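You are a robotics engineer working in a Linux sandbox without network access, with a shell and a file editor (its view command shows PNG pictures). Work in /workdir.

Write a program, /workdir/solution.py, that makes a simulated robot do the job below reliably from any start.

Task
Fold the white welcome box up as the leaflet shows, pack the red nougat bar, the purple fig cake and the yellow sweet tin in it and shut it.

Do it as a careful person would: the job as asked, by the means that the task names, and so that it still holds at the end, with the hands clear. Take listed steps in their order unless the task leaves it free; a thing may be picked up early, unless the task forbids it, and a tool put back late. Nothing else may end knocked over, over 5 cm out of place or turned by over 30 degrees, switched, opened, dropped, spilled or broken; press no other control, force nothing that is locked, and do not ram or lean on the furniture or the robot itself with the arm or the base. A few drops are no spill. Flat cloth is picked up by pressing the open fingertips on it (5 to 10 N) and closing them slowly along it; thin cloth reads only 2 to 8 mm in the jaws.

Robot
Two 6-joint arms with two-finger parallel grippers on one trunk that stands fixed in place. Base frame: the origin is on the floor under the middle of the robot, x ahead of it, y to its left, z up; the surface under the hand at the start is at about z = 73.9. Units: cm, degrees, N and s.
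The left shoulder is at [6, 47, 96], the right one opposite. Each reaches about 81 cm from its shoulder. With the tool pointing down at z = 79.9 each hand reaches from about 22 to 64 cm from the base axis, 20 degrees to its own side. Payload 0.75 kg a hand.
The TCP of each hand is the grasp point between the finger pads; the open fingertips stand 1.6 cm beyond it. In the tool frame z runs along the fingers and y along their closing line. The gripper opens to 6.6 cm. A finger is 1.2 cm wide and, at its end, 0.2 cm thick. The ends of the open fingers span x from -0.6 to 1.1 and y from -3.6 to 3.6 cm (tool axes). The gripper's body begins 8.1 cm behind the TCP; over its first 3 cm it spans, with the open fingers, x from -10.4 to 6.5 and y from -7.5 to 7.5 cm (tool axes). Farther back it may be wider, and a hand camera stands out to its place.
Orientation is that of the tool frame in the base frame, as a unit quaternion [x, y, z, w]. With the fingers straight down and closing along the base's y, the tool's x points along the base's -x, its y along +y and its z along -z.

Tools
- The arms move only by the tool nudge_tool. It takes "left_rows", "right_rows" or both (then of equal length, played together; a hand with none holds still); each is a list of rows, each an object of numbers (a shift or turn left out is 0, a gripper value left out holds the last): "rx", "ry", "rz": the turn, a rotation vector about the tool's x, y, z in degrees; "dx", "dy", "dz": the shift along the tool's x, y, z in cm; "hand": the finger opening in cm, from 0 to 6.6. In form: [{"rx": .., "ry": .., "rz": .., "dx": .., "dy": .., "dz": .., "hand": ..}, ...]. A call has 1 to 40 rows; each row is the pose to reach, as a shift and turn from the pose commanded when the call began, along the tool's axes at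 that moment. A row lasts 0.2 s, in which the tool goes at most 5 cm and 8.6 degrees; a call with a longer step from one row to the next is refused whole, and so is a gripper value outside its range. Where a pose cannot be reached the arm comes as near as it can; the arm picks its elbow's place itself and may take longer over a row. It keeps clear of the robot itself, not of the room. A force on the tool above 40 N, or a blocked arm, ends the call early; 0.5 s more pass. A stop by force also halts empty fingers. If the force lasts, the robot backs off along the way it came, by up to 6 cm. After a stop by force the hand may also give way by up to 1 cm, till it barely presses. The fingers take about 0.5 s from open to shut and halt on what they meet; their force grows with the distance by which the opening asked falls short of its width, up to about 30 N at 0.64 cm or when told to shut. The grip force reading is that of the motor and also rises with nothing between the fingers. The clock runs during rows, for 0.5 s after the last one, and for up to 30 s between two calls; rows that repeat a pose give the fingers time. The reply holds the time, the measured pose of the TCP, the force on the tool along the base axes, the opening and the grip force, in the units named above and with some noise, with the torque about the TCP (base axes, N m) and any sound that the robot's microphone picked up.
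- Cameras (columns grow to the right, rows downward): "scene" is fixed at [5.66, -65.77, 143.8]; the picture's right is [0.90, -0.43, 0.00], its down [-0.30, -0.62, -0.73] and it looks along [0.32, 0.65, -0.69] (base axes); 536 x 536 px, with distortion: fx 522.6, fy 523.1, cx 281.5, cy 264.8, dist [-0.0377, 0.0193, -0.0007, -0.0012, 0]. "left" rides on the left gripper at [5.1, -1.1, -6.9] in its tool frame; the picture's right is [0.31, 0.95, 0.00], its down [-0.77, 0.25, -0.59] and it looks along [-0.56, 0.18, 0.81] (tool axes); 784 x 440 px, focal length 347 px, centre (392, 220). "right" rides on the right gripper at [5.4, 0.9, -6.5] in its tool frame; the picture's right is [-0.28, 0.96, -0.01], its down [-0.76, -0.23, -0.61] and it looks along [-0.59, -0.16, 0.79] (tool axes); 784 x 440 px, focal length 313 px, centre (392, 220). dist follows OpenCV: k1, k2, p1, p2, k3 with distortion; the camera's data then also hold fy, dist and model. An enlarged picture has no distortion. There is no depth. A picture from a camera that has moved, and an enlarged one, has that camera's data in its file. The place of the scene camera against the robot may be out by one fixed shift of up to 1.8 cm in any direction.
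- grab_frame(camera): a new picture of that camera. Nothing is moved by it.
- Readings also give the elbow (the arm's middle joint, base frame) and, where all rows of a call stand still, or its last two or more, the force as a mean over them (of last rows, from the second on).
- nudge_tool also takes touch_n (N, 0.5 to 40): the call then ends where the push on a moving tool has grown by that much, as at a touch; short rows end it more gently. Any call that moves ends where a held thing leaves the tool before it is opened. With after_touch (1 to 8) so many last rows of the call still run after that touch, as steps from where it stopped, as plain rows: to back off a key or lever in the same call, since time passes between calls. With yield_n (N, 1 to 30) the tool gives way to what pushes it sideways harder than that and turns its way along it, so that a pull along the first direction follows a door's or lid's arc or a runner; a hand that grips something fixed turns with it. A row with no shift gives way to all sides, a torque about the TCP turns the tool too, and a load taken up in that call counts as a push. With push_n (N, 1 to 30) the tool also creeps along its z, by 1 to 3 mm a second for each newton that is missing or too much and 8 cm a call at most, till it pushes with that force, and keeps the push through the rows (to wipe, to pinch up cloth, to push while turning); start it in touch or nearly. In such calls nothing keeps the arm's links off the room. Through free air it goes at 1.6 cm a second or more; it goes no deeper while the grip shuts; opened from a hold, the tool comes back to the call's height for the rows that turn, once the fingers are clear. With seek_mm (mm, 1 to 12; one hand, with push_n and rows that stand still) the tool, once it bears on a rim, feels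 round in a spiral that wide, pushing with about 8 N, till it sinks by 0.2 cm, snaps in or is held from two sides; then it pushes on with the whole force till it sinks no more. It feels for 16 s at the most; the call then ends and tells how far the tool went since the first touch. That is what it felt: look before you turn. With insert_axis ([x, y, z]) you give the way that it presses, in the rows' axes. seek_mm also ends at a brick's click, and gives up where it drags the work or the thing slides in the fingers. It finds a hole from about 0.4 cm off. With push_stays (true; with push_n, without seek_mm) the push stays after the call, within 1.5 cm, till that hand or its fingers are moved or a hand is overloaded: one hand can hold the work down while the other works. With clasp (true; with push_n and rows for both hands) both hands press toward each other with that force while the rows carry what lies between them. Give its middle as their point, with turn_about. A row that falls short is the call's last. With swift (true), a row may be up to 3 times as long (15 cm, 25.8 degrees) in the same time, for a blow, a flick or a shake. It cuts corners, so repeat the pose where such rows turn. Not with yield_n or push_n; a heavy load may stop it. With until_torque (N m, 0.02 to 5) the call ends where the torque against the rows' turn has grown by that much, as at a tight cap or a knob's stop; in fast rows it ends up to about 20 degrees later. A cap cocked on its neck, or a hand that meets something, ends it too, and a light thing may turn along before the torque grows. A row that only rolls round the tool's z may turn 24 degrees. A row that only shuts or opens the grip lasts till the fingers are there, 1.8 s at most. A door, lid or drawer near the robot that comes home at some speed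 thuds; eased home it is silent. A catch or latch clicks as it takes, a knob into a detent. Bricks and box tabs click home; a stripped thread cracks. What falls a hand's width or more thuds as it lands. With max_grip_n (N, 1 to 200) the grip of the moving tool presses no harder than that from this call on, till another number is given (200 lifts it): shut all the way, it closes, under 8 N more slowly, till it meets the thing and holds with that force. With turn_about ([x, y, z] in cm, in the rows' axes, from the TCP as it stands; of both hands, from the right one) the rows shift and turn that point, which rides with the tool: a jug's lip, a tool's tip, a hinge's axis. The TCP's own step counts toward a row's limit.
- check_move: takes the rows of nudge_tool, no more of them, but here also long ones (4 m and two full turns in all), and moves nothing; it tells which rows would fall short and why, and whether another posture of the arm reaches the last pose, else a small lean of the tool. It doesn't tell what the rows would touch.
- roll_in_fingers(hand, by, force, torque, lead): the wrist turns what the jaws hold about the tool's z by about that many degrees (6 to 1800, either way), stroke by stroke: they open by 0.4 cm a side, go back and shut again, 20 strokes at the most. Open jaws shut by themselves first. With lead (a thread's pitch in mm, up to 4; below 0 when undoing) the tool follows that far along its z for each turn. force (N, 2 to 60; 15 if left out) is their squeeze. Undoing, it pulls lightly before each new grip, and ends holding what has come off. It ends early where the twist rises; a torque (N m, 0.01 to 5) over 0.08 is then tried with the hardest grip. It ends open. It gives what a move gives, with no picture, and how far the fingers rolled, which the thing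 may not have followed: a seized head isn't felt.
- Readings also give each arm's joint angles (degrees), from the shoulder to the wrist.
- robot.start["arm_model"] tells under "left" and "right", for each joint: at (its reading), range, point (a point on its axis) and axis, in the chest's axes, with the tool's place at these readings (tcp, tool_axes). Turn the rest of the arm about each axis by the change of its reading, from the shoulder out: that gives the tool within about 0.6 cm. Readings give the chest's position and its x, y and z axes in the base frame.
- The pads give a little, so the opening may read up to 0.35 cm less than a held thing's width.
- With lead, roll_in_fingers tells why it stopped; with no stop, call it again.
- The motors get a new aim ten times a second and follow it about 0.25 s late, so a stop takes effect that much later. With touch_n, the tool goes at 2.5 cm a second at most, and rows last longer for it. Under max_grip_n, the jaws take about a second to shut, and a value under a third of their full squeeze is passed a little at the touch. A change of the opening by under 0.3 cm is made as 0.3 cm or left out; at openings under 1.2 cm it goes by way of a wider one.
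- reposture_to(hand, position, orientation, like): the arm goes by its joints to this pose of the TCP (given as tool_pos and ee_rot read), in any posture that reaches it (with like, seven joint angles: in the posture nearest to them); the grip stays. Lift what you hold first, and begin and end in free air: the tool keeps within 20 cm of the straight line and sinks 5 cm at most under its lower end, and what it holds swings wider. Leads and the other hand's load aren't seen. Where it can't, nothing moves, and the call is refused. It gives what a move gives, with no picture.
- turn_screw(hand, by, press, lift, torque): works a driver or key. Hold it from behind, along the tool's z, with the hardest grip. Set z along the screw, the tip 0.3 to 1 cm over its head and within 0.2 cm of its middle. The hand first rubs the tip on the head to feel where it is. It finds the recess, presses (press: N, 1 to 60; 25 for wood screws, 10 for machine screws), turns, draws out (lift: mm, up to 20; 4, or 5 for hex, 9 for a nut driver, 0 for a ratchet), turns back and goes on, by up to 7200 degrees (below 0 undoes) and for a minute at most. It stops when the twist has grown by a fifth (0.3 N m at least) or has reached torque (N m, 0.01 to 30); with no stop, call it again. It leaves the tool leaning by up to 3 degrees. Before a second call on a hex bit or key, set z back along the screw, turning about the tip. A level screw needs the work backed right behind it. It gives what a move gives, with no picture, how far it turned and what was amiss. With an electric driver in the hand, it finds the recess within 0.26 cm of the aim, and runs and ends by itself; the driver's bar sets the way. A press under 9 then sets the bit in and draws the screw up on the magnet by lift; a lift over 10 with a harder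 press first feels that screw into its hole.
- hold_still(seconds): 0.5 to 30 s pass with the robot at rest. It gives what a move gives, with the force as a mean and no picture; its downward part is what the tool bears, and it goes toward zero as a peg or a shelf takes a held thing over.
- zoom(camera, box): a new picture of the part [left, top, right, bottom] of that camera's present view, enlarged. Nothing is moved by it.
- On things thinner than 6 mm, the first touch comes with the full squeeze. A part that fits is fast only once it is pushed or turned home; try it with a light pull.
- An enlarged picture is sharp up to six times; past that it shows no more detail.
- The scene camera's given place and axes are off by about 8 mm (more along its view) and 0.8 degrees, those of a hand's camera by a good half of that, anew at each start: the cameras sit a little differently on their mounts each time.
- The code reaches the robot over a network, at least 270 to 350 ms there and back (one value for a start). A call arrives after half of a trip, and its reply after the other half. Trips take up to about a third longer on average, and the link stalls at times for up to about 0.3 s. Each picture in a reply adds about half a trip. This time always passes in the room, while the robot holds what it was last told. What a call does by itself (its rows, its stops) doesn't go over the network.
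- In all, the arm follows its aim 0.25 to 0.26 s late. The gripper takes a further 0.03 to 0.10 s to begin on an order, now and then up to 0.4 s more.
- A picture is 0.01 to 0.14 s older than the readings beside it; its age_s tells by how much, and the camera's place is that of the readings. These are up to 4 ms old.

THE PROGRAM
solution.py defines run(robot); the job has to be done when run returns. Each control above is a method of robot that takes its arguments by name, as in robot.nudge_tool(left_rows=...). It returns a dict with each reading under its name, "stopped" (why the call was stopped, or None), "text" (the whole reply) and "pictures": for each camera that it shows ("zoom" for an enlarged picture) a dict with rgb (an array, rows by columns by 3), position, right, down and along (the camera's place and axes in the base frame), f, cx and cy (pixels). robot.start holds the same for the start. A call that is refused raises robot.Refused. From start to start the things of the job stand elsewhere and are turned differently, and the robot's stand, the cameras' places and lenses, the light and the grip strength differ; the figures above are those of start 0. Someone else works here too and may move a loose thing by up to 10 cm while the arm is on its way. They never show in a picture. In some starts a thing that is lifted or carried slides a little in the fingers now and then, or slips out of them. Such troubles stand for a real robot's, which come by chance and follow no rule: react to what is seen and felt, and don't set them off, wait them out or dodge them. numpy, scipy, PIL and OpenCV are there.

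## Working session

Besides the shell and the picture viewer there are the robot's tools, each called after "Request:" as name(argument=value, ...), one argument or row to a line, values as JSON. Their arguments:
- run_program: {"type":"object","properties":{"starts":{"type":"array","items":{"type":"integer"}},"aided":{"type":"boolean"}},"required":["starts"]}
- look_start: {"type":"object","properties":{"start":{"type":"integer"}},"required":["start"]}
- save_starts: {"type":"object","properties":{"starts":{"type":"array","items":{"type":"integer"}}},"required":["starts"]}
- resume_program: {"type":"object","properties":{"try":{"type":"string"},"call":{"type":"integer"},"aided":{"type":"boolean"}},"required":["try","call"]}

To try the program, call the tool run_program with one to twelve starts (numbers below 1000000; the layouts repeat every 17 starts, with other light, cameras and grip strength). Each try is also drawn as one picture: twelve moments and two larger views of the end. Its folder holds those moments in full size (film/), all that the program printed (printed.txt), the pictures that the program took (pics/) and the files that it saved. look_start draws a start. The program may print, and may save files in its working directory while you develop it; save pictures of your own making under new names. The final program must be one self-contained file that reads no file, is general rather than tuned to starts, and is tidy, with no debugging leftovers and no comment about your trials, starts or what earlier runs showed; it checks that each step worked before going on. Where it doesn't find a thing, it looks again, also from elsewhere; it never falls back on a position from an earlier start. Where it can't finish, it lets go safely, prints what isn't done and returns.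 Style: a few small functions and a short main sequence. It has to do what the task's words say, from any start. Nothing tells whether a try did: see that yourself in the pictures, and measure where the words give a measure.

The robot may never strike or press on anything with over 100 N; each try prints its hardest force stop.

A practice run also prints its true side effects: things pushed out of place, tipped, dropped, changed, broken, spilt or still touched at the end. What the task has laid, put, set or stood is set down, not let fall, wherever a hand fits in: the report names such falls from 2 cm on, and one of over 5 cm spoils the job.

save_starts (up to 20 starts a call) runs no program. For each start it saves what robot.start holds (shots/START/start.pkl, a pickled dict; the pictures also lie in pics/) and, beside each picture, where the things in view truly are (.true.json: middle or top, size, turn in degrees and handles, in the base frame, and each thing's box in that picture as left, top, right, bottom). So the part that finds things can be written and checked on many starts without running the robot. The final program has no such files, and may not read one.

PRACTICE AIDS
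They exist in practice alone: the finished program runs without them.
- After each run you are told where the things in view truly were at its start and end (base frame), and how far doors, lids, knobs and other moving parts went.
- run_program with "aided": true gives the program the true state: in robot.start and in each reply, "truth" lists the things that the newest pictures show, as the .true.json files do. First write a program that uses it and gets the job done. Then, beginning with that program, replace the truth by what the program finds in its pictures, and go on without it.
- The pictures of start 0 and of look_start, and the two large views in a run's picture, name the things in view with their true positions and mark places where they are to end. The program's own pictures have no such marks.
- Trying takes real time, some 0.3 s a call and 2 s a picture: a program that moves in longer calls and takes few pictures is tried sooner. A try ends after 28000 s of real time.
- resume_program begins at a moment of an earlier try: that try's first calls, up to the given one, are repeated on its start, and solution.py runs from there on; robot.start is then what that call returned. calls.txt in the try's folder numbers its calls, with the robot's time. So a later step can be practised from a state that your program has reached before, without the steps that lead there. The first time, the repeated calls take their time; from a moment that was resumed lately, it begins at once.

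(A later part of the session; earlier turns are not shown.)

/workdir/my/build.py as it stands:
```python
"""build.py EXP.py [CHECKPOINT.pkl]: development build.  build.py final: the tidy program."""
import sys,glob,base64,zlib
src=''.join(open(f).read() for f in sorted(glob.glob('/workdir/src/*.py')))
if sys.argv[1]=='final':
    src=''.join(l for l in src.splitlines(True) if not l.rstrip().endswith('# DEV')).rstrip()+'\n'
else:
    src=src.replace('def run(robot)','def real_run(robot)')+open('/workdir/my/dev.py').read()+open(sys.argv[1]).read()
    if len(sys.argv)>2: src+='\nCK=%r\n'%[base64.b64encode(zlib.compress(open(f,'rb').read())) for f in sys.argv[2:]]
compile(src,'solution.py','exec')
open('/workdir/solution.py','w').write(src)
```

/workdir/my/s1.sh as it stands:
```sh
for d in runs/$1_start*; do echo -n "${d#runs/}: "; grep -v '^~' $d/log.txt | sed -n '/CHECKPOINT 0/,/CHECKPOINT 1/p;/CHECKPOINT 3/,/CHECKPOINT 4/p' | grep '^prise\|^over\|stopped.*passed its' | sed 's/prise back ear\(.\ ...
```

```bash
cd /workdir && ls && ls runs | tail -30
```

```text
my
pics
runs
shots
solution.py
src
src_old
start0
075_start134
075_start135
076_start200
076_start201
076_start202
076_start203
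076_start204
076_start205
076_start206
076_start207
076_start208
076_start209
076_start210
076_start211
077_start204
077_start206
077_start207
077_start208
078_start204
078_start212
078_start213
078_start214
078_start215
078_start216
078_start217
078_start218
078_start219
078_start220
078_start221
078_start224
```

```bash
cd /workdir && for d in runs/078*; do echo $d $(grep -c 'CHECKPOINT 7' $d/printed.txt) $(grep -c Traceback $d/printed.txt) $(grep -c '!!' $d/printed.txt); done; bash my/s1.sh 078 | head -80
```

```text
runs/078_start204 0 0 0
runs/078_start212 0 0 0
runs/078_start213 0 0 0
runs/078_start214 0 0 0
runs/078_start215 0 0 0
runs/078_start216 0 0 0
runs/078_start217 0 0 0
runs/078_start218 0 0 0
runs/078_start219 0 0 0
runs/078_start220 0 0 0
runs/078_start221 0 0 0
runs/078_start224 0 0 0
078_start204: prise back ear+ [ 0.07 -0.13 -0.08] w 3.41 0.1  prise back ear+ [ 0.07 -0.16 -0.05] w 5.5 6.4  prise side+ [-0.34  0.03 -0.18] w 4.51 5.5  prise side+ [-0.16 -0.09 -0.16] w 4.58 0.0  over side+ 135  0.96 [1.5, -2.9, 19.2] over side+ 150  2.04 [2.8, -0.5, 17.0] prise back ear- [ 0.   -0.01 -0.01] w 5.64 7.2  prise side- [-0.02  0.13  0.07] w 4.99 5.4  prise side- [-0.03  0.13  0.06] w 4.42 1.0  over side- 135  1.15 [-11.4, -10.4, 22.7] over side- 150  1.87 [0.9, -0.9, 23.3] prise wing+ [-0.15 -0.45 -0.12] w 3.79 4.6  over wing+ 140  1.1 [8.4, -1.8, 21.9] prise flap [ 0.5   0.04 -0.05] w 4.08 8.0  over flap 106  3.22 [-11.1, -9.4, 23.7] prise wing- [ 0.05  0.04 -0.  ] w 4.13 6.5  over wing- 130  1.75 [-19.0, -8.8, 26.6] over wing- 176  2.4 [2.8, 1.9, 21.5] over wing+ 176  2.06 [-3.0, -2.4, 19.3] 
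078_start212: prise back ear+ [ 0.02 -0.25 -0.15] w 5.52 5.8  prise side+ [-0.42 -0.02 -0.12] w 4.8 4.9  prise side+ [-0.21  0.03 -0.12] w 4.46 0.0  over side+ 135  1.18 [5.4, 1.6, 16.8] over side+ 150  1.89 [3.7, -3.3, 14.0] prise back ear- [-0.01 -0.08  0.01] w 5.61 5.1  prise side- [0.01 0.15 0.  ] w 4.93 7.9  prise side- [ 0.01  0.15 -0.03] w 4.37 0.1  over side- 135  1.12 [-12.1, -10.2, 20.6] over side- 150  1.77 [-12.7, -9.8, 24.0] prise wing+ [ 0.03 -0.3  -0.08] w 3.78 5.7  over wing+ 140  1.18 [9.8, -0.6, 20.3] over wing+ 140  2.2 [10.8, 1.9, 22.0] prise flap [ 0.42  0.13 -0.01] w 4.12 9.6  over flap 106  3.01 [-10.1, -8.5, 22.7] prise wing- [-0.01  0.13 -0.03] w 3.94 6.5  over wing- 130  1.92 [-18.6, -9.0, 27.2] over wing- 176  2.17 [4.2, 3.0, 22.0] over wing+ 176  2.29 [-3.4, -3.6, 19.2] 
078_start213: prise back ear+ [ 0.   -0.09  0.01] w 5.63 5.6  prise side+ [-0.11  0.01 -0.06] w 4.13 6.2  prise side+ [-0.11 -0.02 -0.1 ] w 4.62 0.1  prise side+ [-0.21  0.06 -0.11] w 4.2 0.1  over side+ 135  1.36 [6.1, 4.5, 17.1] over side+ 150  2.13 [4.0, -2.4, 15.1] prise back ear- [-0.01  0.01 -0.15] w 5.63 6.5  prise side- [-0.14  0.09 -0.06] w 5.08 6.0  prise side- [-0.07  0.14 -0.06] w 4.27 0.0  over side- 135  0.94 [-10.1, -9.3, 21.9] over side- 150  1.82 [-2.1, -1.9, 22.5] prise wing+ [-0.03 -0.38 -0.08] w 3.78 7.0  over wing+ 140  1.15 [8.2, 0.2, 22.6] prise flap [ 0.47  0.07 -0.03] w 4.03 6.8  over flap 106  2.97 [-10.4, -9.6, 20.1] prise wing- [ 0.04  0.03 -0.  ] w 4.09 6.4  over wing- 130  1.54 [-18.6, -9.9, 29.9] over wing- 176  2.24 [5.2, 2.9, 21.3] over wing+ 176  2.42 [-8.1, -4.0, 24.0] 
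078_start214: prise back ear+ [-0.03 -0.08 -0.  ] w 5.51 7.6  prise side+ [-0.16  0.1  -0.06] w 4.74 5.1  prise side+ [-0.09  0.1  -0.02] w 4.49 0.0  over side+ 135  1.17 [4.9, 2.4, 18.3] over side+ 150  2.09 [4.4, 0.1, 15.7] prise back ear- [-0.06  0.04 -0.08] w 5.68 7.9  prise side- [0.02 0.03 0.01] w 4.32 0.0  prise side- [0.15 0.02 0.03] w 4.95 5.7  prise side- [-0.05  0.1   0.02] w 4.22 0.0  over side- 135  1.38 [-8.5, -8.2, 23.5] over side- 150  1.97 [-10.1, -7.0, 24.0] prise wing+ [ 0.17 -0.44 -0.01] w 4.22 6.7  prise wing+ [ 0.02 -0.19  0.01] w 3.83 0.1  over wing+ 140  1.5 [6.7, 0.4, 25.6] prise flap [0.42 0.14 0.01] w 4.05 7.7  over flap 106  3.32 [-11.5, -8.7, 25.6] prise wing- [-0.13 -0.07  0.04] w 4.11 7.5  over wing- 130  1.73 [-16.8, -8.7, 27.5] over wing- 176  2.24 [2.7, 2.8, 25.8] over wing+ 176  2.43 [-8.6, -4.3, 25.3] 
078_start215: prise back ear+ [-0.08 -0.12 -0.04] w 5.51 6.3  prise side+ [-0.36 -0.02 -0.09] w 4.18 6.0  prise side+ [-0.17  0.   -0.08] w 4.78 1.0  over side+ 135  0.9 [4.2, 0.1, 17.3] over side+ 150  1.68 [4.1, -1.2, 11.8] prise back ear- [-0.03 -0.03 -0.04] w 5.63 5.4  prise side- [-0.04 -0.01  0.02] w 5.1 5.0  prise side- [-0.09  0.06  0.02] w 4.32 0.1  over side- 135  1.28 [-11.4, -11.8, 23.9] over side- 150  2.0 [0.4, 1.3, 23.6] prise wing+ [ 0.11 -0.39 -0.05] w 3.77 5.1  over wing+ 140  1.1 [10.7, 2.1, 17.6] prise flap [ 0.47  0.07 -0.  ] w 4.09 5.6  over flap 106  3.22 [-10.3, -8.8, 19.7] prise wing- [-0.05  0.02  0.01] w 4.09 7.3  over wing- 130  1.71 [-14.9, -7.0, 25.3] over wing- 176  2.2 [3.4, 1.6, 22.0] over wing+ 176  2.2 [-3.1, -1.5, 21.0] 
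078_start216: 40N prise back ear+ [-0.13 -0.18 -0.01] w 5.81 7.1  prise side+ [-0.32  0.04 -0.05] w 4.79 6.1  prise side+ [-0.24  0.05 -0.04] w 4.26 2.3  over side+ 135  1.14 [7.2, 3.6, 17.9] over side+ 150  2.05 [5.3, 0.5, 16.6] prise back ear- [-0.15 -0.02 -0.04] w 5.62 4.7  prise side- [-0.11  0.02  0.01] w 4.75 0.0  prise side- [-0.06  0.06  0.02] w 4.71 7.4  over side- 135  1.22 [-13.3, -11.0, 28.4] over side- 150  1.79 [-6.5, -5.9, 25.1] prise wing+ [ 0.13 -0.48 -0.03] w 3.91 6.8  over wing+ 140  1.22 [10.9, 0.4, 23.0] prise flap [ 0.38  0.01 -0.02] w 4.41 7.6  prise flap [ 0.2  -0.04 -0.01] w 3.53 0.1  over flap 106  3.69 [-11.0, -10.5, 22.8] prise wing- [0.03 0.12 0.02] w 4.14 6.0  over wing- 130  1.67 [-17.8, -8.8, 28.7] over wing- 176  2.28 [2.9, 1.9, 24.9] over wing+ 176  2.09 [-6.4, -2.6, 21.3] 
078_start217: prise back ear+ [-0.07 -0.19 -0.09] w 5.52 6.5  prise side+ [-0.48  0.04 -0.13] w 4.65 6.0  prise side+ [-0.13  0.13 -0.13] w 4.45 0.1  over side+ 135  1.01 [5.4, 2.8, 18.1] over side+ 150  1.62 [3.9, -1.4, 13.7] prise back ear- [-0.09 -0.03 -0.01] w 5.66 5.5  prise side- [-0.09  0.04  0.06] w 5.1 6.9  prise side- [-0.07  0.1   0.04] w 4.2 0.0  over side- 135  1.46 [-13.1, -12.3, 21.9] over side- 150  2.07 [-5.1, -5.0, 24.4] prise wing+ [ 0.09 -0.34 -0.07] w 3.78 6.5  over wing+ 140  1.04 [9.6, 1.2, 19.2] over wing+ 140  2.35 [8.0, 2.2, 21.7] prise flap [ 0.43  0.08 -0.02] w 4.09 5.8  over flap 106  3.22 [-9.1, -9.1, 21.1] prise wing- [0.   0.03 0.01] w 4.14 5.4  over wing- 130  1.71 [-18.6, -9.0, 26.8] over wing- 176  2.27 [5.2, 2.3, 21.2] over wing+ 176  2.44 [-5.5, -3.3, 19.5] 
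078_start218: prise back ear+ [-0.09 -0.16 -0.03] w 5.65 6.2  prise side+ [-0.24  0.04 -0.07] w 4.61 6.7  prise side+ [-0.06  0.   -0.08] w 4.5 0.1  over side+ 135  1.12 [1.9, 0.0, 21.3] over side+ 150  2.02 [2.9, -0.6, 15.8] prise back ear- [-0.03  0.02 -0.06] w 5.69 6.3  prise side- [-0.08  0.08  0.02] w 5.04 6.2  prise side- [-0.06  0.06  0.  ] w 4.28 0.0  over side- 135  1.3 [-12.4, -11.2, 23.1] over side- 150  2.02 [-0.3, 0.6, 21.4] prise wing+ [ 0.04 -0.35 -0.04] w 3.82 6.5  over wing+ 140  1.22 [6.0, -0.7, 26.4] prise flap [0.46 0.07 0.  ] w 4.1 7.5  over flap 106  3.31 [-11.3, -8.1, 23.7] prise wing- [0.05 0.01 0.02] w 4.1 6.3  over wing- 130  1.66 [-15.4, -9.2, 27.2] over wing- 176  2.2 [2.1, 0.5, 21.0] over wing+ 176  2.23 [-2.4, -2.0, 20.6] 
078_start219: prise back ear+ [ 0.04 -0.19 -0.04] w 5.6 9.7  prise side+ [-0.52  0.   -0.12] w 4.7 5.8  prise side+ [-0.07  0.01 -0.1 ] w 4.5 0.1  over side+ 135  1.2 [2.9, 1.6, 19.1] over side+ 150  1.95 [1.7, -2.8, 15.9] prise back ear- [-0.07 -0.06 -0.03] w 5.6 6.9  prise side- [-0.12  0.08  0.03] w 5.05 6.7  prise side- [-0.03  0.03  0.04] w 4.3 0.1  over side- 135  1.3 [-11.9, -11.8, 22.1] over side- 150  1.93 [-7.4, -5.7, 22.3] prise wing+ [ 0.14 -0.31 -0.05] w 4.08 4.8  prise wing+ [ 0.01 -0.2  -0.05] w 3.83 0.1  over wing+ 140  1.5 [8.2, 2.8, 21.0] prise flap [ 0.39  0.05 -0.  ] w 4.03 5.4  over flap 106  3.02 [-11.9, -10.1, 19.4] prise wing- [0.03 0.07 0.05] w 4.0 8.6  over wing- 130  1.85 [-18.3, -9.0, 25.6] over wing- 176  2.33 [3.8, 3.8, 19.8] over wing+ 176  2.27 [-1.9, -1.8, 19.3] 
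078_start220: prise back ear+ [-0.01 -0.14 -0.02] w 5.65 8.1  prise side+ [-0.32  0.07 -0.05] w 4.6 4.7  prise side+ [-0.08  0.1  -0.06] w 4.55 0.1  over side+ 135  1.0 [4.5, -0.5, 19.0] over side+ 150  1.95 [3.0, -1.7, 17.3] 40N prise back ear- [-0.08 -0.05  0.02] w 5.65 5.3  prise side- [-0.1   0.06  0.06] w 5.08 7.7  prise side- [-0.06  0.09  0.06] w 4.33 0.1  over side- 135  1.43 [-12.4, -12.1, 24.0] over side- 150  1.8 [1.8, 1.8, 22.0] over side- 150  1.88 [-2.1, -0.8, 21.5] prise wing+ [ 0.09 -0.42 -0.01] w 3.77 7.1  over wing+ 140  1.05 [9.4, -0.9, 24.3] over wing+ 140  2.42 [8.2, 0.8, 24.1] prise flap [0.45 0.09 0.01] w 4.05 7.0  over flap 106  3.05 [-9.4, -9.9, 21.3] prise wing- [0.01 0.02 0.04] w 4.08 5.2  over wing- 130  1.7 [-17.9, -10.2, 27.1] over wing- 176  2.45 [3.1, 1.7, 20.9] over wing+ 176  2.25 [-2.3, -3.5, 20.7] 
078_start221: prise back ear+ [ 0.14 -0.28 -0.09] w 3.16 0.1  prise back ear+ [-0.04 -0.13 -0.08] w 5.5 7.1  prise side+ [-0.24  0.08 -0.11] w 4.5 7.0  prise side+ [-0.06 -0.03 -0.11] w 4.54 0.0  over side+ 135  1.06 [3.6, -3.1, 19.3] over side+ 150  1.82 [3.8, -1.9, 13.3] over side+ 150  2.11 [4.5, 1.3, 14.4] prise back ear- [ 0.07 -0.03  0.02] w 5.51 4.8  prise side- [-0.08  0.07  0.06] w 5.12 4.8  prise side- [-0.07  0.09  0.04] w 4.33 0.2  over side- 135  1.34 [-12.7, -11.4, 21.5] over side- 150  1.99 [-1.6, -1.7, 20.9] prise wing+ [ 0.05 -0.3  -0.1 ] w 3.94 6.5  over wing+ 140  1.15 [8.5, -0.4, 23.7] over wing+ 140  2.26 [7.3, 2.1, 21.6] prise flap [ 0.47  0.11 -0.06] w 4.1 6.6  over flap 106  3.22 [-11.4, -10.0, 21.7] prise wing- [-0.11  0.03 -0.02] w 3.67 3.2  over wing- 130  2.18 [-16.9, -8.3, 24.7] over wing- 176  2.12 [1.8, 0.3, 22.3] over wing+ 176  2.3 [-3.5, -2.1, 18.9] 
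078_start224: prise back ear+ [-0.02 -0.13 -0.05] w 5.68 8.3  prise side+ [-0.26  0.12 -0.07] w 4.93 7.0  prise side+ [-0.08  0.09 -0.08] w 4.35 0.0  over side+ 135  1.1 [3.6, 1.4, 19.4] over side+ 150  2.03 [2.6, -1.9, 16.9] prise back ear- [-0.02  0.02 -0.01] w 5.6 7.3  prise side- [-0.07  0.07  0.08] w 4.99 4.5  prise side- [-0.12  0.07  0.05] w 4.32 0.0  over side- 135  1.3 [-12.5, -12.4, 25.3] over side- 150  2.09 [-1.6, -3.3, 23.1] prise wing+ [ 0.13 -0.25 -0.04] w 4.06 5.9  over wing+ 140  1.33 [9.2, 2.1, 23.4] prise flap [ 0.48  0.12 -0.02] w 4.12 6.9  over flap 106  2.99 [-9.8, -7.8, 22.2] prise wing- [-0.03  0.1   0.03] w 3.89 6.5  over wing- 130  1.91 [-17.5, -10.2, 29.4] over wing- 176  2.26 [-0.8, -0.7, 28.0] over wing- 176  2.67 [0.8, 0.7, 26.5] over wing+ 176  2.44 [-5.8, -4.0, 23.0] 
```

```bash
cd /workdir && for d in runs/078*; do echo $d; tail -2 $d/printed.txt | cut -c1-200; done; python3 my/build.py final; wc -l solution.py; grep -n 'DEV\|log(\|peek\|seen(\| st(\|truth' solution.py; python3 -c "import solution"; cp solution.py my/final_b.py
```

```text
runs/078_start204
runs/078_start212
runs/078_start213
runs/078_start214
runs/078_start215
runs/078_start216
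runs/078_start217
runs/078_start218
runs/078_start219
runs/078_start220
runs/078_start221
runs/078_start224
1546 solution.py
481:        r, g, b = np.moveaxis(np.log(self.rgb + 25), 2, 0)
546:        r, g, b = np.log(cv2.split(cv2.resize(self.rgb + 5, None, None, 0.25, 0.25, cv2.INTER_AREA)))
```

Request:
run_program(
  starts=[300,301,302,303,304,305,306,307,308,309,310,311],
)

```text
start 300: the program ran to its end; ended at 1604 s after 601 calls; force stops 0; side effects: none; picture: runs/079_start300/film.png
truly, at the start (base frame, cm): white welcome box middle [31.9, -5.5, 73.3], turned -180.0 degrees; red nougat bar middle [23.4, 24.8, 74.1], turned -79.0 degrees; white welcome box inside top [31.9, -5.7, 73.4], turned -180.0 degrees; purple fig cake middle [32.1, 43.4, 74.1], turned -91.0 degrees; yellow sweet tin middle [33.0, 29.5, 74.1], turned 93.0 degrees; white welcome box front wall middle [31.9, 5.7, 73.3], turned to -0.0 degrees (shut 90.0, open 0.0); white welcome box wall top middle [31.9, 8.6, 73.3], turned to -0.0 degrees (shut 90.0, open 0.0); white welcome box right front ear middle [21.2, 5.7, 73.3], turned to -0.0 degrees (shut 90.0, open 0.0); white welcome box right side middle [21.2, -5.5, 73.3], turned to -0.0 degrees (shut 90.0, open 0.0); white welcome box inner wall middle [31.9, 11.4, 73.3], turned to -0.0 degrees (shut 90.0, open 0.0); white welcome box left front ear middle [42.6, 5.7, 73.3], turned to -0.0 degrees (shut 90.0, open 0.0); white welcome box left side middle [42.6, -5.5, 73.3], turned to -0.0 degrees (shut 90.0, open 0.0); white welcome box back wall middle [31.9, -16.8, 73.3], turned to -0.0 degrees (shut 90.0, open 0.0); white welcome box right back ear middle [21.2, -16.7, 73.3], turned to 0.0 degrees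 (shut 90.0, open 0.0); white welcome box left back ear middle [42.6, -16.7, 73.3], turned to 0.0 degrees (shut 90.0, open 0.0); tennis ball middle [55.2, 31.5, 76.8], turned 118.0 degrees
truly, at the end (base frame, cm): white welcome box wall top middle [36.5, 10.3, 78.4], turned to 87.0 degrees (shut 90.0, open 0.0); white welcome box front wall middle [36.5, 10.6, 75.9], turned to 89.4 degrees (shut 90.0, open 0.0); white welcome box inner wall middle [36.5, 9.9, 75.9], turned to 92.2 degrees (shut 90.0, open 0.0); white welcome box lid flap middle [36.5, 9.4, 75.6], turned to 85.1 degrees (shut 90.0, open 0.0); white welcome box lid middle [36.7, 1.2, 78.1], turned to 94.6 degrees (shut 90.0, open 0.0); white welcome box right side middle [28.5, 1.8, 75.9], turned to 89.6 degrees (shut 90.0, open 0.0); white welcome box right lid wing middle [29.1, 1.3, 76.1], turned to 94.0 degrees (shut 90.0, open 0.0); white welcome box left lid wing middle [44.2, 1.6, 76.1], turned to 95.7 degrees (shut 90.0, open 0.0); white welcome box left side middle [44.8, 2.1, 75.9], turned to 89.7 degrees (shut 90.0, open 0.0); tennis ball middle [55.2, 31.5, 76.8], turned 118.0 degrees; white welcome box back wall middle [36.9, -6.8, 75.9], turned to 87.7 degrees (shut 90.0, open 0.0); blue trinket dish middle [55.2, 31.5, 74.1], turned -62.0 degrees; box leaflet middle [68.8, -12.6, 86.4], turned -78.0 degrees
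truly, parts that move: white welcome box front wall turns from 90 (shut) to 0 (open) degrees: -0 at the start, -0.1 to 90.6 on the way, 89.4 at the end; white welcome box wall top turns from 90 (shut) to 0 (open) degrees: -0 at the start, -0 to 97.1 on the way, 87 at the end; white welcome box right front ear turns from 90 (shut) to 0 (open) degrees: -0 at the start, -7.5 to 170.1 on the way, 89.6 at the end; white welcome box right side turns from 90 (shut) to 0 (open) degrees: -0 at the start, -0 to 138.5 on the way, 89.6 at the end; white welcome box inner wall turns from 90 (shut) to 0 (open) degrees: -0 at the start, -0 to 100.3 on the way, 92.2 at the end; white welcome box left front ear turns from 90 (shut) to 0 (open) degrees: -0 at the start, -1.6 to 161.8 on the way, 89.6 at the end; white welcome box left side turns from 90 (shut) to 0 (open) degrees: -0 at the start, -0.1 to 131.2 on the way, 89.7 at the end; white welcome box back wall turns from 90 (shut) to 0 (open) degrees: -0 at the start, -9 to 90.5 on the way, 87.7 at the end
The box is folded, packed and shut.

start 301: the program ran to its end; ended at 1655 s after 623 calls; force stops 1, the hardest at 40 N; side effects: none; picture: runs/079_start301/film.png
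truly, at the start (base frame, cm): white welcome box middle [37.6, -17.7, 74.0], turned -161.0 degrees; red nougat bar middle [29.0, 7.2, 74.8], turned 150.0 degrees; white welcome box inside top [37.6, -17.9, 74.2], turned -161.0 degrees; purple fig cake middle [39.2, 16.2, 74.9], turned 117.0 degrees; yellow sweet tin middle [53.0, 2.8, 74.9], turned -72.0 degrees; white welcome box back wall middle [41.2, -28.3, 74.0], turned to -0.0 degrees (shut 90.0, open 0.0); white welcome box left back ear middle [51.3, -24.8, 74.0], turned to 0.0 degrees (shut 90.0, open 0.0); white welcome box right back ear middle [31.1, -31.8, 74.0], turned to 0.0 degrees (shut 90.0, open 0.0); white welcome box lid middle [44.7, -38.5, 74.0], turned to 0.0 degrees (shut 90.0, open 0.0); white welcome box inner wall middle [32.0, -1.7, 74.0], turned to -0.0 degrees (shut 90.0, open 0.0); white welcome box left side middle [47.7, -14.2, 74.0], turned to -0.0 degrees (shut 90.0, open 0.0); white welcome box right side middle [27.4, -21.2, 74.0], turned to -0.0 degrees (shut 90.0, open 0.0); white welcome box wall top middle [33.0, -4.4, 74.0], turned to -0.0 degrees (shut 90.0, open 0.0); white welcome box left lid wing middle [54.0, -35.6, 74.0], turned to 0.0 degrees (shut 90.0, open 0.0); white welcome box right lid wing middle [35.7, -41.9, 74.0], turned to 0.0 degrees (shut 90.0, open 0.0); white welcome box front wall middle [33.9, -7.1, 74.0], turned to -0.0 degrees (shut 90.0, open 0.0)
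truly, at the end (base frame, cm): white welcome box wall top middle [35.7, 10.1, 79.1], turned to 88.5 degrees (shut 90.0, open 0.0); white welcome box front wall middle [35.7, 10.4, 76.6], turned to 89.4 degrees (shut 90.0, open 0.0); white welcome box inner wall middle [35.7, 9.7, 76.6], turned to 90.7 degrees (shut 90.0, open 0.0); white welcome box lid flap middle [35.7, 9.2, 76.4], turned to 85.1 degrees (shut 90.0, open 0.0); white welcome box lid middle [35.8, 1.0, 78.8], turned to 94.6 degrees (shut 90.0, open 0.0); white welcome box right side middle [27.6, 1.6, 76.6], turned to 89.7 degrees (shut 90.0, open 0.0); white welcome box right lid wing middle [28.2, 1.2, 76.8], turned to 94.5 degrees (shut 90.0, open 0.0); white welcome box left lid wing middle [43.3, 1.4, 76.8], turned to 94.5 degrees (shut 90.0, open 0.0); white welcome box left side middle [43.9, 1.8, 76.6], turned to 89.6 degrees (shut 90.0, open 0.0); tennis ball middle [55.2, 20.8, 77.6], turned 43.0 degrees; blue trinket dish middle [55.2, 20.8, 74.9], turned -137.0 degrees; white welcome box back wall middle [35.9, -7.0, 76.6], turned to 87.7 degrees (shut 90.0, open 0.0); box leaflet middle [69.2, -36.8, 87.1], turned -84.0 degrees
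truly, parts that move: white welcome box back wall turns from 90 (shut) to 0 (open) degrees: -0 at the start, -9.8 to 90.5 on the way, 87.7 at the end; white welcome box left back ear turns from 90 (shut) to 0 (open) degrees: 0 at the start, -7 to 152.5 on the way, 89.5 at the end; white welcome box right back ear turns from 90 (shut) to 0 (open) degrees: 0 at the start, -8.7 to 157.1 on the way, 89.5 at the end; white welcome box lid turns from 90 (shut) to 0 (open) degrees: 0 at the start, -6.3 to 94.7 on the way, 94.6 at the end; white welcome box inner wall turns from 90 (shut) to 0 (open) degrees: -0 at the start, -0 to 100.6 on the way, 90.7 at the end; white welcome box left side turns from 90 (shut) to 0 (open) degrees: -0 at the start, -0.1 to 140.4 on the way, 89.6 at the end; white welcome box right side turns from 90 (shut) to 0 (open) degrees: -0 at the start, -0 to 138.8 on the way, 89.7 at the end; white welcome box wall top turns from 90 (shut) to 0 (open) degrees: -0 at the start, -0.1 to 96.8 on the way, 88.5 at the end
The box is folded, packed and shut.

start 302: the program ran to its end; ended at 1640 s after 618 calls; force stops 0; side effects: none; picture: runs/079_start302/film.png
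truly, at the start (base frame, cm): white welcome box middle [35.5, -1.2, 74.4], turned 162.0 degrees; red nougat bar middle [27.0, 32.7, 75.2], turned -117.0 degrees; white welcome box inside top [35.5, -1.4, 74.6], turned 162.0 degrees; purple fig cake middle [40.6, 32.0, 75.3], turned 62.0 degrees; yellow sweet tin middle [41.3, 21.5, 75.3], turned -151.0 degrees; white welcome box right side middle [25.3, 2.0, 74.4], turned to -0.0 degrees (shut 90.0, open 0.0); white welcome box right back ear middle [21.9, -8.6, 74.4], turned to 0.0 degrees (shut 90.0, open 0.0); white welcome box front wall middle [39.0, 9.4, 74.4], turned to -0.0 degrees (shut 90.0, open 0.0); white welcome box back wall middle [32.1, -11.9, 74.4], turned to -0.0 degrees (shut 90.0, open 0.0); white welcome box wall top middle [39.9, 12.2, 74.4], turned to -0.0 degrees (shut 90.0, open 0.0); white welcome box left side middle [45.7, -4.5, 74.4], turned to -0.0 degrees (shut 90.0, open 0.0); white welcome box inner wall middle [40.7, 14.9, 74.4], turned to -0.0 degrees (shut 90.0, open 0.0); white welcome box left front ear middle [49.2, 6.2, 74.4], turned to -0.0 degrees (shut 90.0, open 0.0); white welcome box left back ear middle [42.3, -15.2, 74.4], turned to 0.0 degrees (shut 90.0, open 0.0); white welcome box right lid wing middle [19.5, -19.5, 74.4], turned to 0.0 degrees (shut 90.0, open 0.0); white welcome box lid middle [28.8, -22.1, 74.4], turned to 0.0 degrees (shut 90.0, open 0.0)
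truly, at the end (base frame, cm): white welcome box middle [36.6, 2.7, 74.4], turned -178.0 degrees; white welcome box wall top middle [36.3, 11.0, 79.6], turned to 85.5 degrees (shut 90.0, open 0.0); white welcome box front wall middle [36.3, 11.4, 77.0], turned to 89.5 degrees (shut 90.0, open 0.0); white welcome box inner wall middle [36.3, 10.7, 77.1], turned to 93.7 degrees (shut 90.0, open 0.0); white welcome box lid middle [36.7, 2.0, 79.2], turned to 94.6 degrees (shut 90.0, open 0.0); white welcome box right side middle [28.5, 2.4, 77.0], turned to 89.8 degrees (shut 90.0, open 0.0); white welcome box right lid wing middle [29.1, 2.0, 77.2], turned to 94.8 degrees (shut 90.0, open 0.0); box leaflet middle [60.0, -24.2, 87.6], turned -90.0 degrees; white welcome box left side middle [44.8, 3.0, 77.0], turned to 89.7 degrees (shut 90.0, open 0.0); white welcome box back wall middle [36.9, -6.1, 77.0], turned to 87.7 degrees (shut 90.0, open 0.0); tennis ball middle [60.7, 6.3, 78.0], turned 91.0 degrees; blue trinket dish middle [60.7, 6.3, 75.3], turned -89.0 degrees
truly, parts that move: white welcome box right side turns from 90 (shut) to 0 (open) degrees: -0 at the start, -0.1 to 145.5 on the way, 89.8 at the end; white welcome box right back ear turns from 90 (shut) to 0 (open) degrees: 0 at the start, -19.8 to 159.7 on the way, 89.5 at the end; white welcome box front wall turns from 90 (shut) to 0 (open) degrees: -0 at the start, -0.1 to 90.6 on the way, 89.5 at the end; white welcome box back wall turns from 90 (shut) to 0 (open) degrees: -0 at the start, -8.7 to 90.5 on the way, 87.7 at the end; white welcome box wall top turns from 90 (shut) to 0 (open) degrees: -0 at the start, -0.1 to 96.6 on the way, 85.5 at the end; white welcome box left side turns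 from 90 (shut) to 0 (open) degrees: -0 at the start, -0.2 to 139.1 on the way, 89.7 at the end; white welcome box inner wall turns from 90 (shut) to 0 (open) degrees: -0 at the start, -0 to 106.5 on the way, 93.7 at the end; white welcome box left front ear turns from 90 (shut) to 0 (open) degrees: -0 at the start, -6 to 160.5 on the way, 89.6 at the end
The box is folded, packed and shut.

start 303: the program ran to its end; ended at 1757 s after 640 calls; force stops 0; side effects: none; picture: runs/079_start303/film.png
truly, at the start (base frame, cm): white welcome box middle [41.1, -13.3, 73.6], turned 177.0 degrees; red nougat bar middle [31.3, 13.0, 74.4], turned -54.0 degrees; white welcome box inside top [41.1, -13.5, 73.8], turned 177.0 degrees; purple fig cake middle [41.3, 27.5, 74.5], turned -84.0 degrees; yellow sweet tin middle [38.0, 14.3, 74.5], turned -48.0 degrees; white welcome box right side middle [30.4, -12.8, 73.6], turned to -0.0 degrees (shut 90.0, open 0.0); white welcome box right front ear middle [31.0, -1.6, 73.6], turned to -0.0 degrees (shut 90.0, open 0.0); white welcome box front wall middle [41.7, -2.1, 73.6], turned to -0.0 degrees (shut 90.0, open 0.0); white welcome box wall top middle [41.9, 0.8, 73.6], turned to -0.0 degrees (shut 90.0, open 0.0); white welcome box inner wall middle [42.0, 3.6, 73.6], turned to -0.0 degrees (shut 90.0, open 0.0); white welcome box right back ear middle [29.9, -23.9, 73.6], turned to 0.0 degrees (shut 90.0, open 0.0); white welcome box back wall middle [40.6, -24.5, 73.6], turned to -0.0 degrees (shut 90.0, open 0.0); tennis ball middle [58.7, 14.5, 77.2], turned 79.0 degrees; white welcome box left side middle [51.8, -13.9, 73.6], turned to -0.0 degrees (shut 90.0, open 0.0); white welcome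 box left front ear middle [52.4, -2.6, 73.6], turned to -0.0 degrees (shut 90.0, open 0.0); blue trinket dish middle [58.7, 14.5, 74.5], turned -101.0 degrees
truly, at the end (base frame, cm): white welcome box middle [36.3, 2.4, 73.6], turned -178.0 degrees; white welcome box wall top middle [36.0, 10.8, 78.8], turned to 86.6 degrees (shut 90.0, open 0.0); white welcome box front wall middle [36.0, 11.1, 76.2], turned to 89.4 degrees (shut 90.0, open 0.0); white welcome box inner wall middle [36.1, 10.4, 76.3], turned to 92.6 degrees (shut 90.0, open 0.0); white welcome box lid middle [36.3, 1.7, 78.4], turned to 94.6 degrees (shut 90.0, open 0.0); white welcome box right side middle [28.1, 2.2, 76.2], turned to 89.6 degrees (shut 90.0, open 0.0); white welcome box right lid wing middle [28.9, 1.8, 76.4], turned to 99.4 degrees (shut 90.0, open 0.0); white welcome box left lid wing middle [43.8, 2.2, 76.4], turned to 95.4 degrees (shut 90.0, open 0.0); white welcome box left side middle [44.4, 2.6, 76.2], turned to 89.7 degrees (shut 90.0, open 0.0); tennis ball middle [58.7, 14.5, 77.2], turned 79.0 degrees; white welcome box back wall middle [36.5, -6.3, 76.2], turned to 87.7 degrees (shut 90.0, open 0.0); blue trinket dish middle [58.7, 14.5, 74.5], turned -101.0 degrees
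truly, parts that move: white welcome box right side turns from 90 (shut) to 0 (open) degrees: -0 at the start, -0.2 to 133.3 on the way, 89.6 at the end; white welcome box right front ear turns from 90 (shut) to 0 (open) degrees: -0 at the start, -1.1 to 165.3 on the way, 89.6 at the end; white welcome box front wall turns from 90 (shut) to 0 (open) degrees: -0 at the start, -0.4 to 90.6 on the way, 89.4 at the end; white welcome box wall top turns from 90 (shut) to 0 (open) degrees: -0 at the start, -0.1 to 97.1 on the way, 86.6 at the end; white welcome box inner wall turns from 90 (shut) to 0 (open) degrees: -0 at the start, -0 to 99.8 on the way, 92.6 at the end; white welcome box right back ear turns from 90 (shut) to 0 (open) degrees: 0 at the start, -0.1 to 159.4 on the way, 89.5 at the end; white welcome box back wall turns from 90 (shut) to 0 (open) degrees: -0 at the start, -9.7 to 90.5 on the way, 87.7 at the end; white welcome box left side turns from 90 (shut) to 0 (open) degrees: -0 at the start, -0.5 to 138.3 on the way, 89.7 at the end
The box is folded, packed and shut.

start 304: the program ran to its end; ended at 1690 s after 630 calls; force stops 0; side effects: none; picture: runs/079_start304/film.png
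truly, at the start (base frame, cm): white welcome box middle [37.6, -12.7, 73.2], turned 165.0 degrees; red nougat bar middle [30.0, 9.6, 74.0], turned -117.0 degrees; white welcome box inside top [37.5, -12.8, 73.3], turned 165.0 degrees; purple fig cake middle [37.6, 25.2, 74.0], turned 17.0 degrees; yellow sweet tin middle [42.6, 13.4, 74.0], turned -154.0 degrees; white welcome box right side middle [27.2, -9.9, 73.2], turned to -0.0 degrees (shut 90.0, open 0.0); white welcome box right back ear middle [24.4, -20.7, 73.2], turned to 0.0 degrees (shut 90.0, open 0.0); tennis ball middle [57.1, 21.0, 76.7], turned 131.0 degrees; white welcome box right front ear middle [30.1, 1.0, 73.2], turned to -0.0 degrees (shut 90.0, open 0.0); white welcome box back wall middle [34.7, -23.5, 73.2], turned to 0.0 degrees (shut 90.0, open 0.0); white welcome box inner wall middle [41.9, 3.7, 73.2], turned to 0.0 degrees (shut 90.0, open 0.0); white welcome box front wall middle [40.5, -1.8, 73.2], turned to -0.0 degrees (shut 90.0, open 0.0); white welcome box wall top middle [41.2, 1.0, 73.2], turned to -0.0 degrees (shut 90.0, open 0.0); blue trinket dish middle [57.1, 21.0, 74.0], turned -49.0 degrees; white welcome box right lid wing middle [22.5, -31.7, 73.2], turned to 0.0 degrees (shut 90.0, open 0.0); white welcome box left side middle [47.9, -15.4, 73.2], turned to -0.0 degrees (shut 90.0, open 0.0)
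truly, at the end (base frame, cm): white welcome box wall top middle [36.5, 10.8, 78.3], turned to 85.7 degrees (shut 90.0, open 0.0); white welcome box front wall middle [36.5, 11.2, 75.7], turned to 89.5 degrees (shut 90.0, open 0.0); white welcome box inner wall middle [36.5, 10.4, 75.8], turned to 93.5 degrees (shut 90.0, open 0.0); white welcome box lid middle [36.6, 1.8, 77.9], turned to 94.6 degrees (shut 90.0, open 0.0); white welcome box right side middle [28.5, 2.3, 75.7], turned to 90.0 degrees (shut 90.0, open 0.0); white welcome box right lid wing middle [29.1, 1.9, 76.0], turned to 95.3 degrees (shut 90.0, open 0.0); white welcome box left lid wing middle [44.1, 2.1, 76.0], turned to 95.2 degrees (shut 90.0, open 0.0); white welcome box left side middle [44.8, 2.6, 75.7], turned to 89.7 degrees (shut 90.0, open 0.0); tennis ball middle [57.1, 21.0, 76.7], turned 131.0 degrees; blue trinket dish middle [57.1, 21.0, 74.0], turned -49.0 degrees; white welcome box back wall middle [36.7, -6.3, 75.7], turned to 87.7 degrees (shut 90.0, open 0.0); box leaflet middle [67.3, -30.9, 86.3], turned -105.0 degrees
truly, parts that move: white welcome box right side turns from 90 (shut) to 0 (open) degrees: -0 at the start, -0 to 141.6 on the way, 90 at the end; white welcome box right back ear turns from 90 (shut) to 0 (open) degrees: 0 at the start, -16.3 to 160.3 on the way, 89.5 at the end; white welcome box right front ear turns from 90 (shut) to 0 (open) degrees: -0 at the start, -14.9 to 160.2 on the way, 89.6 at the end; white welcome box back wall turns from 90 (shut) to 0 (open) degrees: 0 at the start, -8.9 to 90.5 on the way, 87.7 at the end; white welcome box inner wall turns from 90 (shut) to 0 (open) degrees: 0 at the start, 0 to 106.4 on the way, 93.5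 at the end; white welcome box front wall turns from 90 (shut) to 0 (open) degrees: -0 at the start, -0.2 to 90.6 on the way, 89.5 at the end; white welcome box wall top turns from 90 (shut) to 0 (open) degrees: -0 at the start, -0 to 97.2 on the way, 85.7 at the end; white welcome box right lid wing turns from 90 (shut) to 0 (open) degrees: 0 at the start, 0 to 172 on the way, 95.3 at the end
The box is folded, packed and shut.

start 305: the program ran to its end; ended at 1586 s after 579 calls; force stops 0; side effects: none; picture: runs/079_start305/film.png
truly, at the start (base frame, cm): white welcome box middle [31.9, -10.8, 74.1], turned -179.0 degrees; red nougat bar middle [56.6, 4.9, 74.9], turned 102.0 degrees; white welcome box inside top [31.9, -11.0, 74.3], turned -179.0 degrees; purple fig cake middle [45.5, 15.8, 75.0], turned 77.0 degrees; yellow sweet tin middle [33.0, 29.1, 75.0], turned -43.0 degrees; tennis ball middle [66.1, 17.3, 77.7], turned 153.0 degrees; white welcome box inner wall middle [31.7, 6.1, 74.1], turned to -0.0 degrees (shut 90.0, open 0.0); white welcome box right side middle [21.2, -11.0, 74.1], turned to -0.0 degrees (shut 90.0, open 0.0); white welcome box front wall middle [31.8, 0.4, 74.1], turned to -0.0 degrees (shut 90.0, open 0.0); blue trinket dish middle [66.1, 17.3, 75.0], turned -27.0 degrees; white welcome box right front ear middle [21.1, 0.3, 74.1], turned to -0.0 degrees (shut 90.0, open 0.0); white welcome box wall top middle [31.7, 3.3, 74.1], turned to -0.0 degrees (shut 90.0, open 0.0); white welcome box left front ear middle [42.5, 0.5, 74.1], turned to -0.0 degrees (shut 90.0, open 0.0); white welcome box left side middle [42.6, -10.7, 74.1], turned to -0.0 degrees (shut 90.0, open 0.0); white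 welcome box back wall middle [32.1, -22.1, 74.1], turned to -0.0 degrees (shut 90.0, open 0.0); white welcome box right back ear middle [21.4, -22.2, 74.1], turned to 0.0 degrees (shut 90.0, open 0.0)
truly, at the end (base frame, cm): white welcome box wall top middle [36.1, 10.4, 79.3], turned to 85.3 degrees (shut 90.0, open 0.0); white welcome box front wall middle [36.1, 10.7, 76.7], turned to 89.5 degrees (shut 90.0, open 0.0); white welcome box inner wall middle [36.1, 10.0, 76.8], turned to 93.9 degrees (shut 90.0, open 0.0); white welcome box lid middle [36.3, 1.3, 78.9], turned to 94.6 degrees (shut 90.0, open 0.0); white welcome box right side middle [28.2, 1.8, 76.7], turned to 90.5 degrees (shut 90.0, open 0.0); white welcome box right lid wing middle [28.8, 1.4, 76.9], turned to 95.1 degrees (shut 90.0, open 0.0); white welcome box left lid wing middle [43.8, 1.8, 76.9], turned to 94.9 degrees (shut 90.0, open 0.0); white welcome box left side middle [44.4, 2.2, 76.7], turned to 89.7 degrees (shut 90.0, open 0.0); white welcome box back wall middle [36.5, -6.8, 76.7], turned to 87.7 degrees (shut 90.0, open 0.0); box leaflet middle [67.9, -23.4, 87.2], turned -92.0 degrees; tennis ball middle [66.1, 17.3, 77.7], turned 153.0 degrees; blue trinket dish middle [66.1, 17.3, 75.0], turned -27.0 degrees
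truly, parts that move: white welcome box inner wall turns from 90 (shut) to 0 (open) degrees: -0 at the start, -0.1 to 106.4 on the way, 93.9 at the end; white welcome box right side turns from 90 (shut) to 0 (open) degrees: -0 at the start, -0 to 139.9 on the way, 90.5 at the end; white welcome box front wall turns from 90 (shut) to 0 (open) degrees: -0 at the start, -0 to 90.6 on the way, 89.5 at the end; white welcome box right front ear turns from 90 (shut) to 0 (open) degrees: -0 at the start, -11.2 to 156 on the way, 89.6 at the end; white welcome box wall top turns from 90 (shut) to 0 (open) degrees: -0 at the start, -0 to 97.1 on the way, 85.3 at the end; white welcome box left front ear turns from 90 (shut) to 0 (open) degrees: -0 at the start, -10.4 to 159.7 on the way, 89.6 at the end; white welcome box left side turns from 90 (shut) to 0 (open) degrees: -0 at the start, -0.2 to 142.2 on the way, 89.7 at the end; white welcome box back wall turns from 90 (shut) to 0 (open) degrees: -0 at the start, -9.4 to 90.5 on the way, 87.7 at the end
The box is folded, packed and shut.

start 306: the program ran to its end; ended at 1657 s after 626 calls; force stops 0; side effects: none; picture: runs/079_start306/film.png
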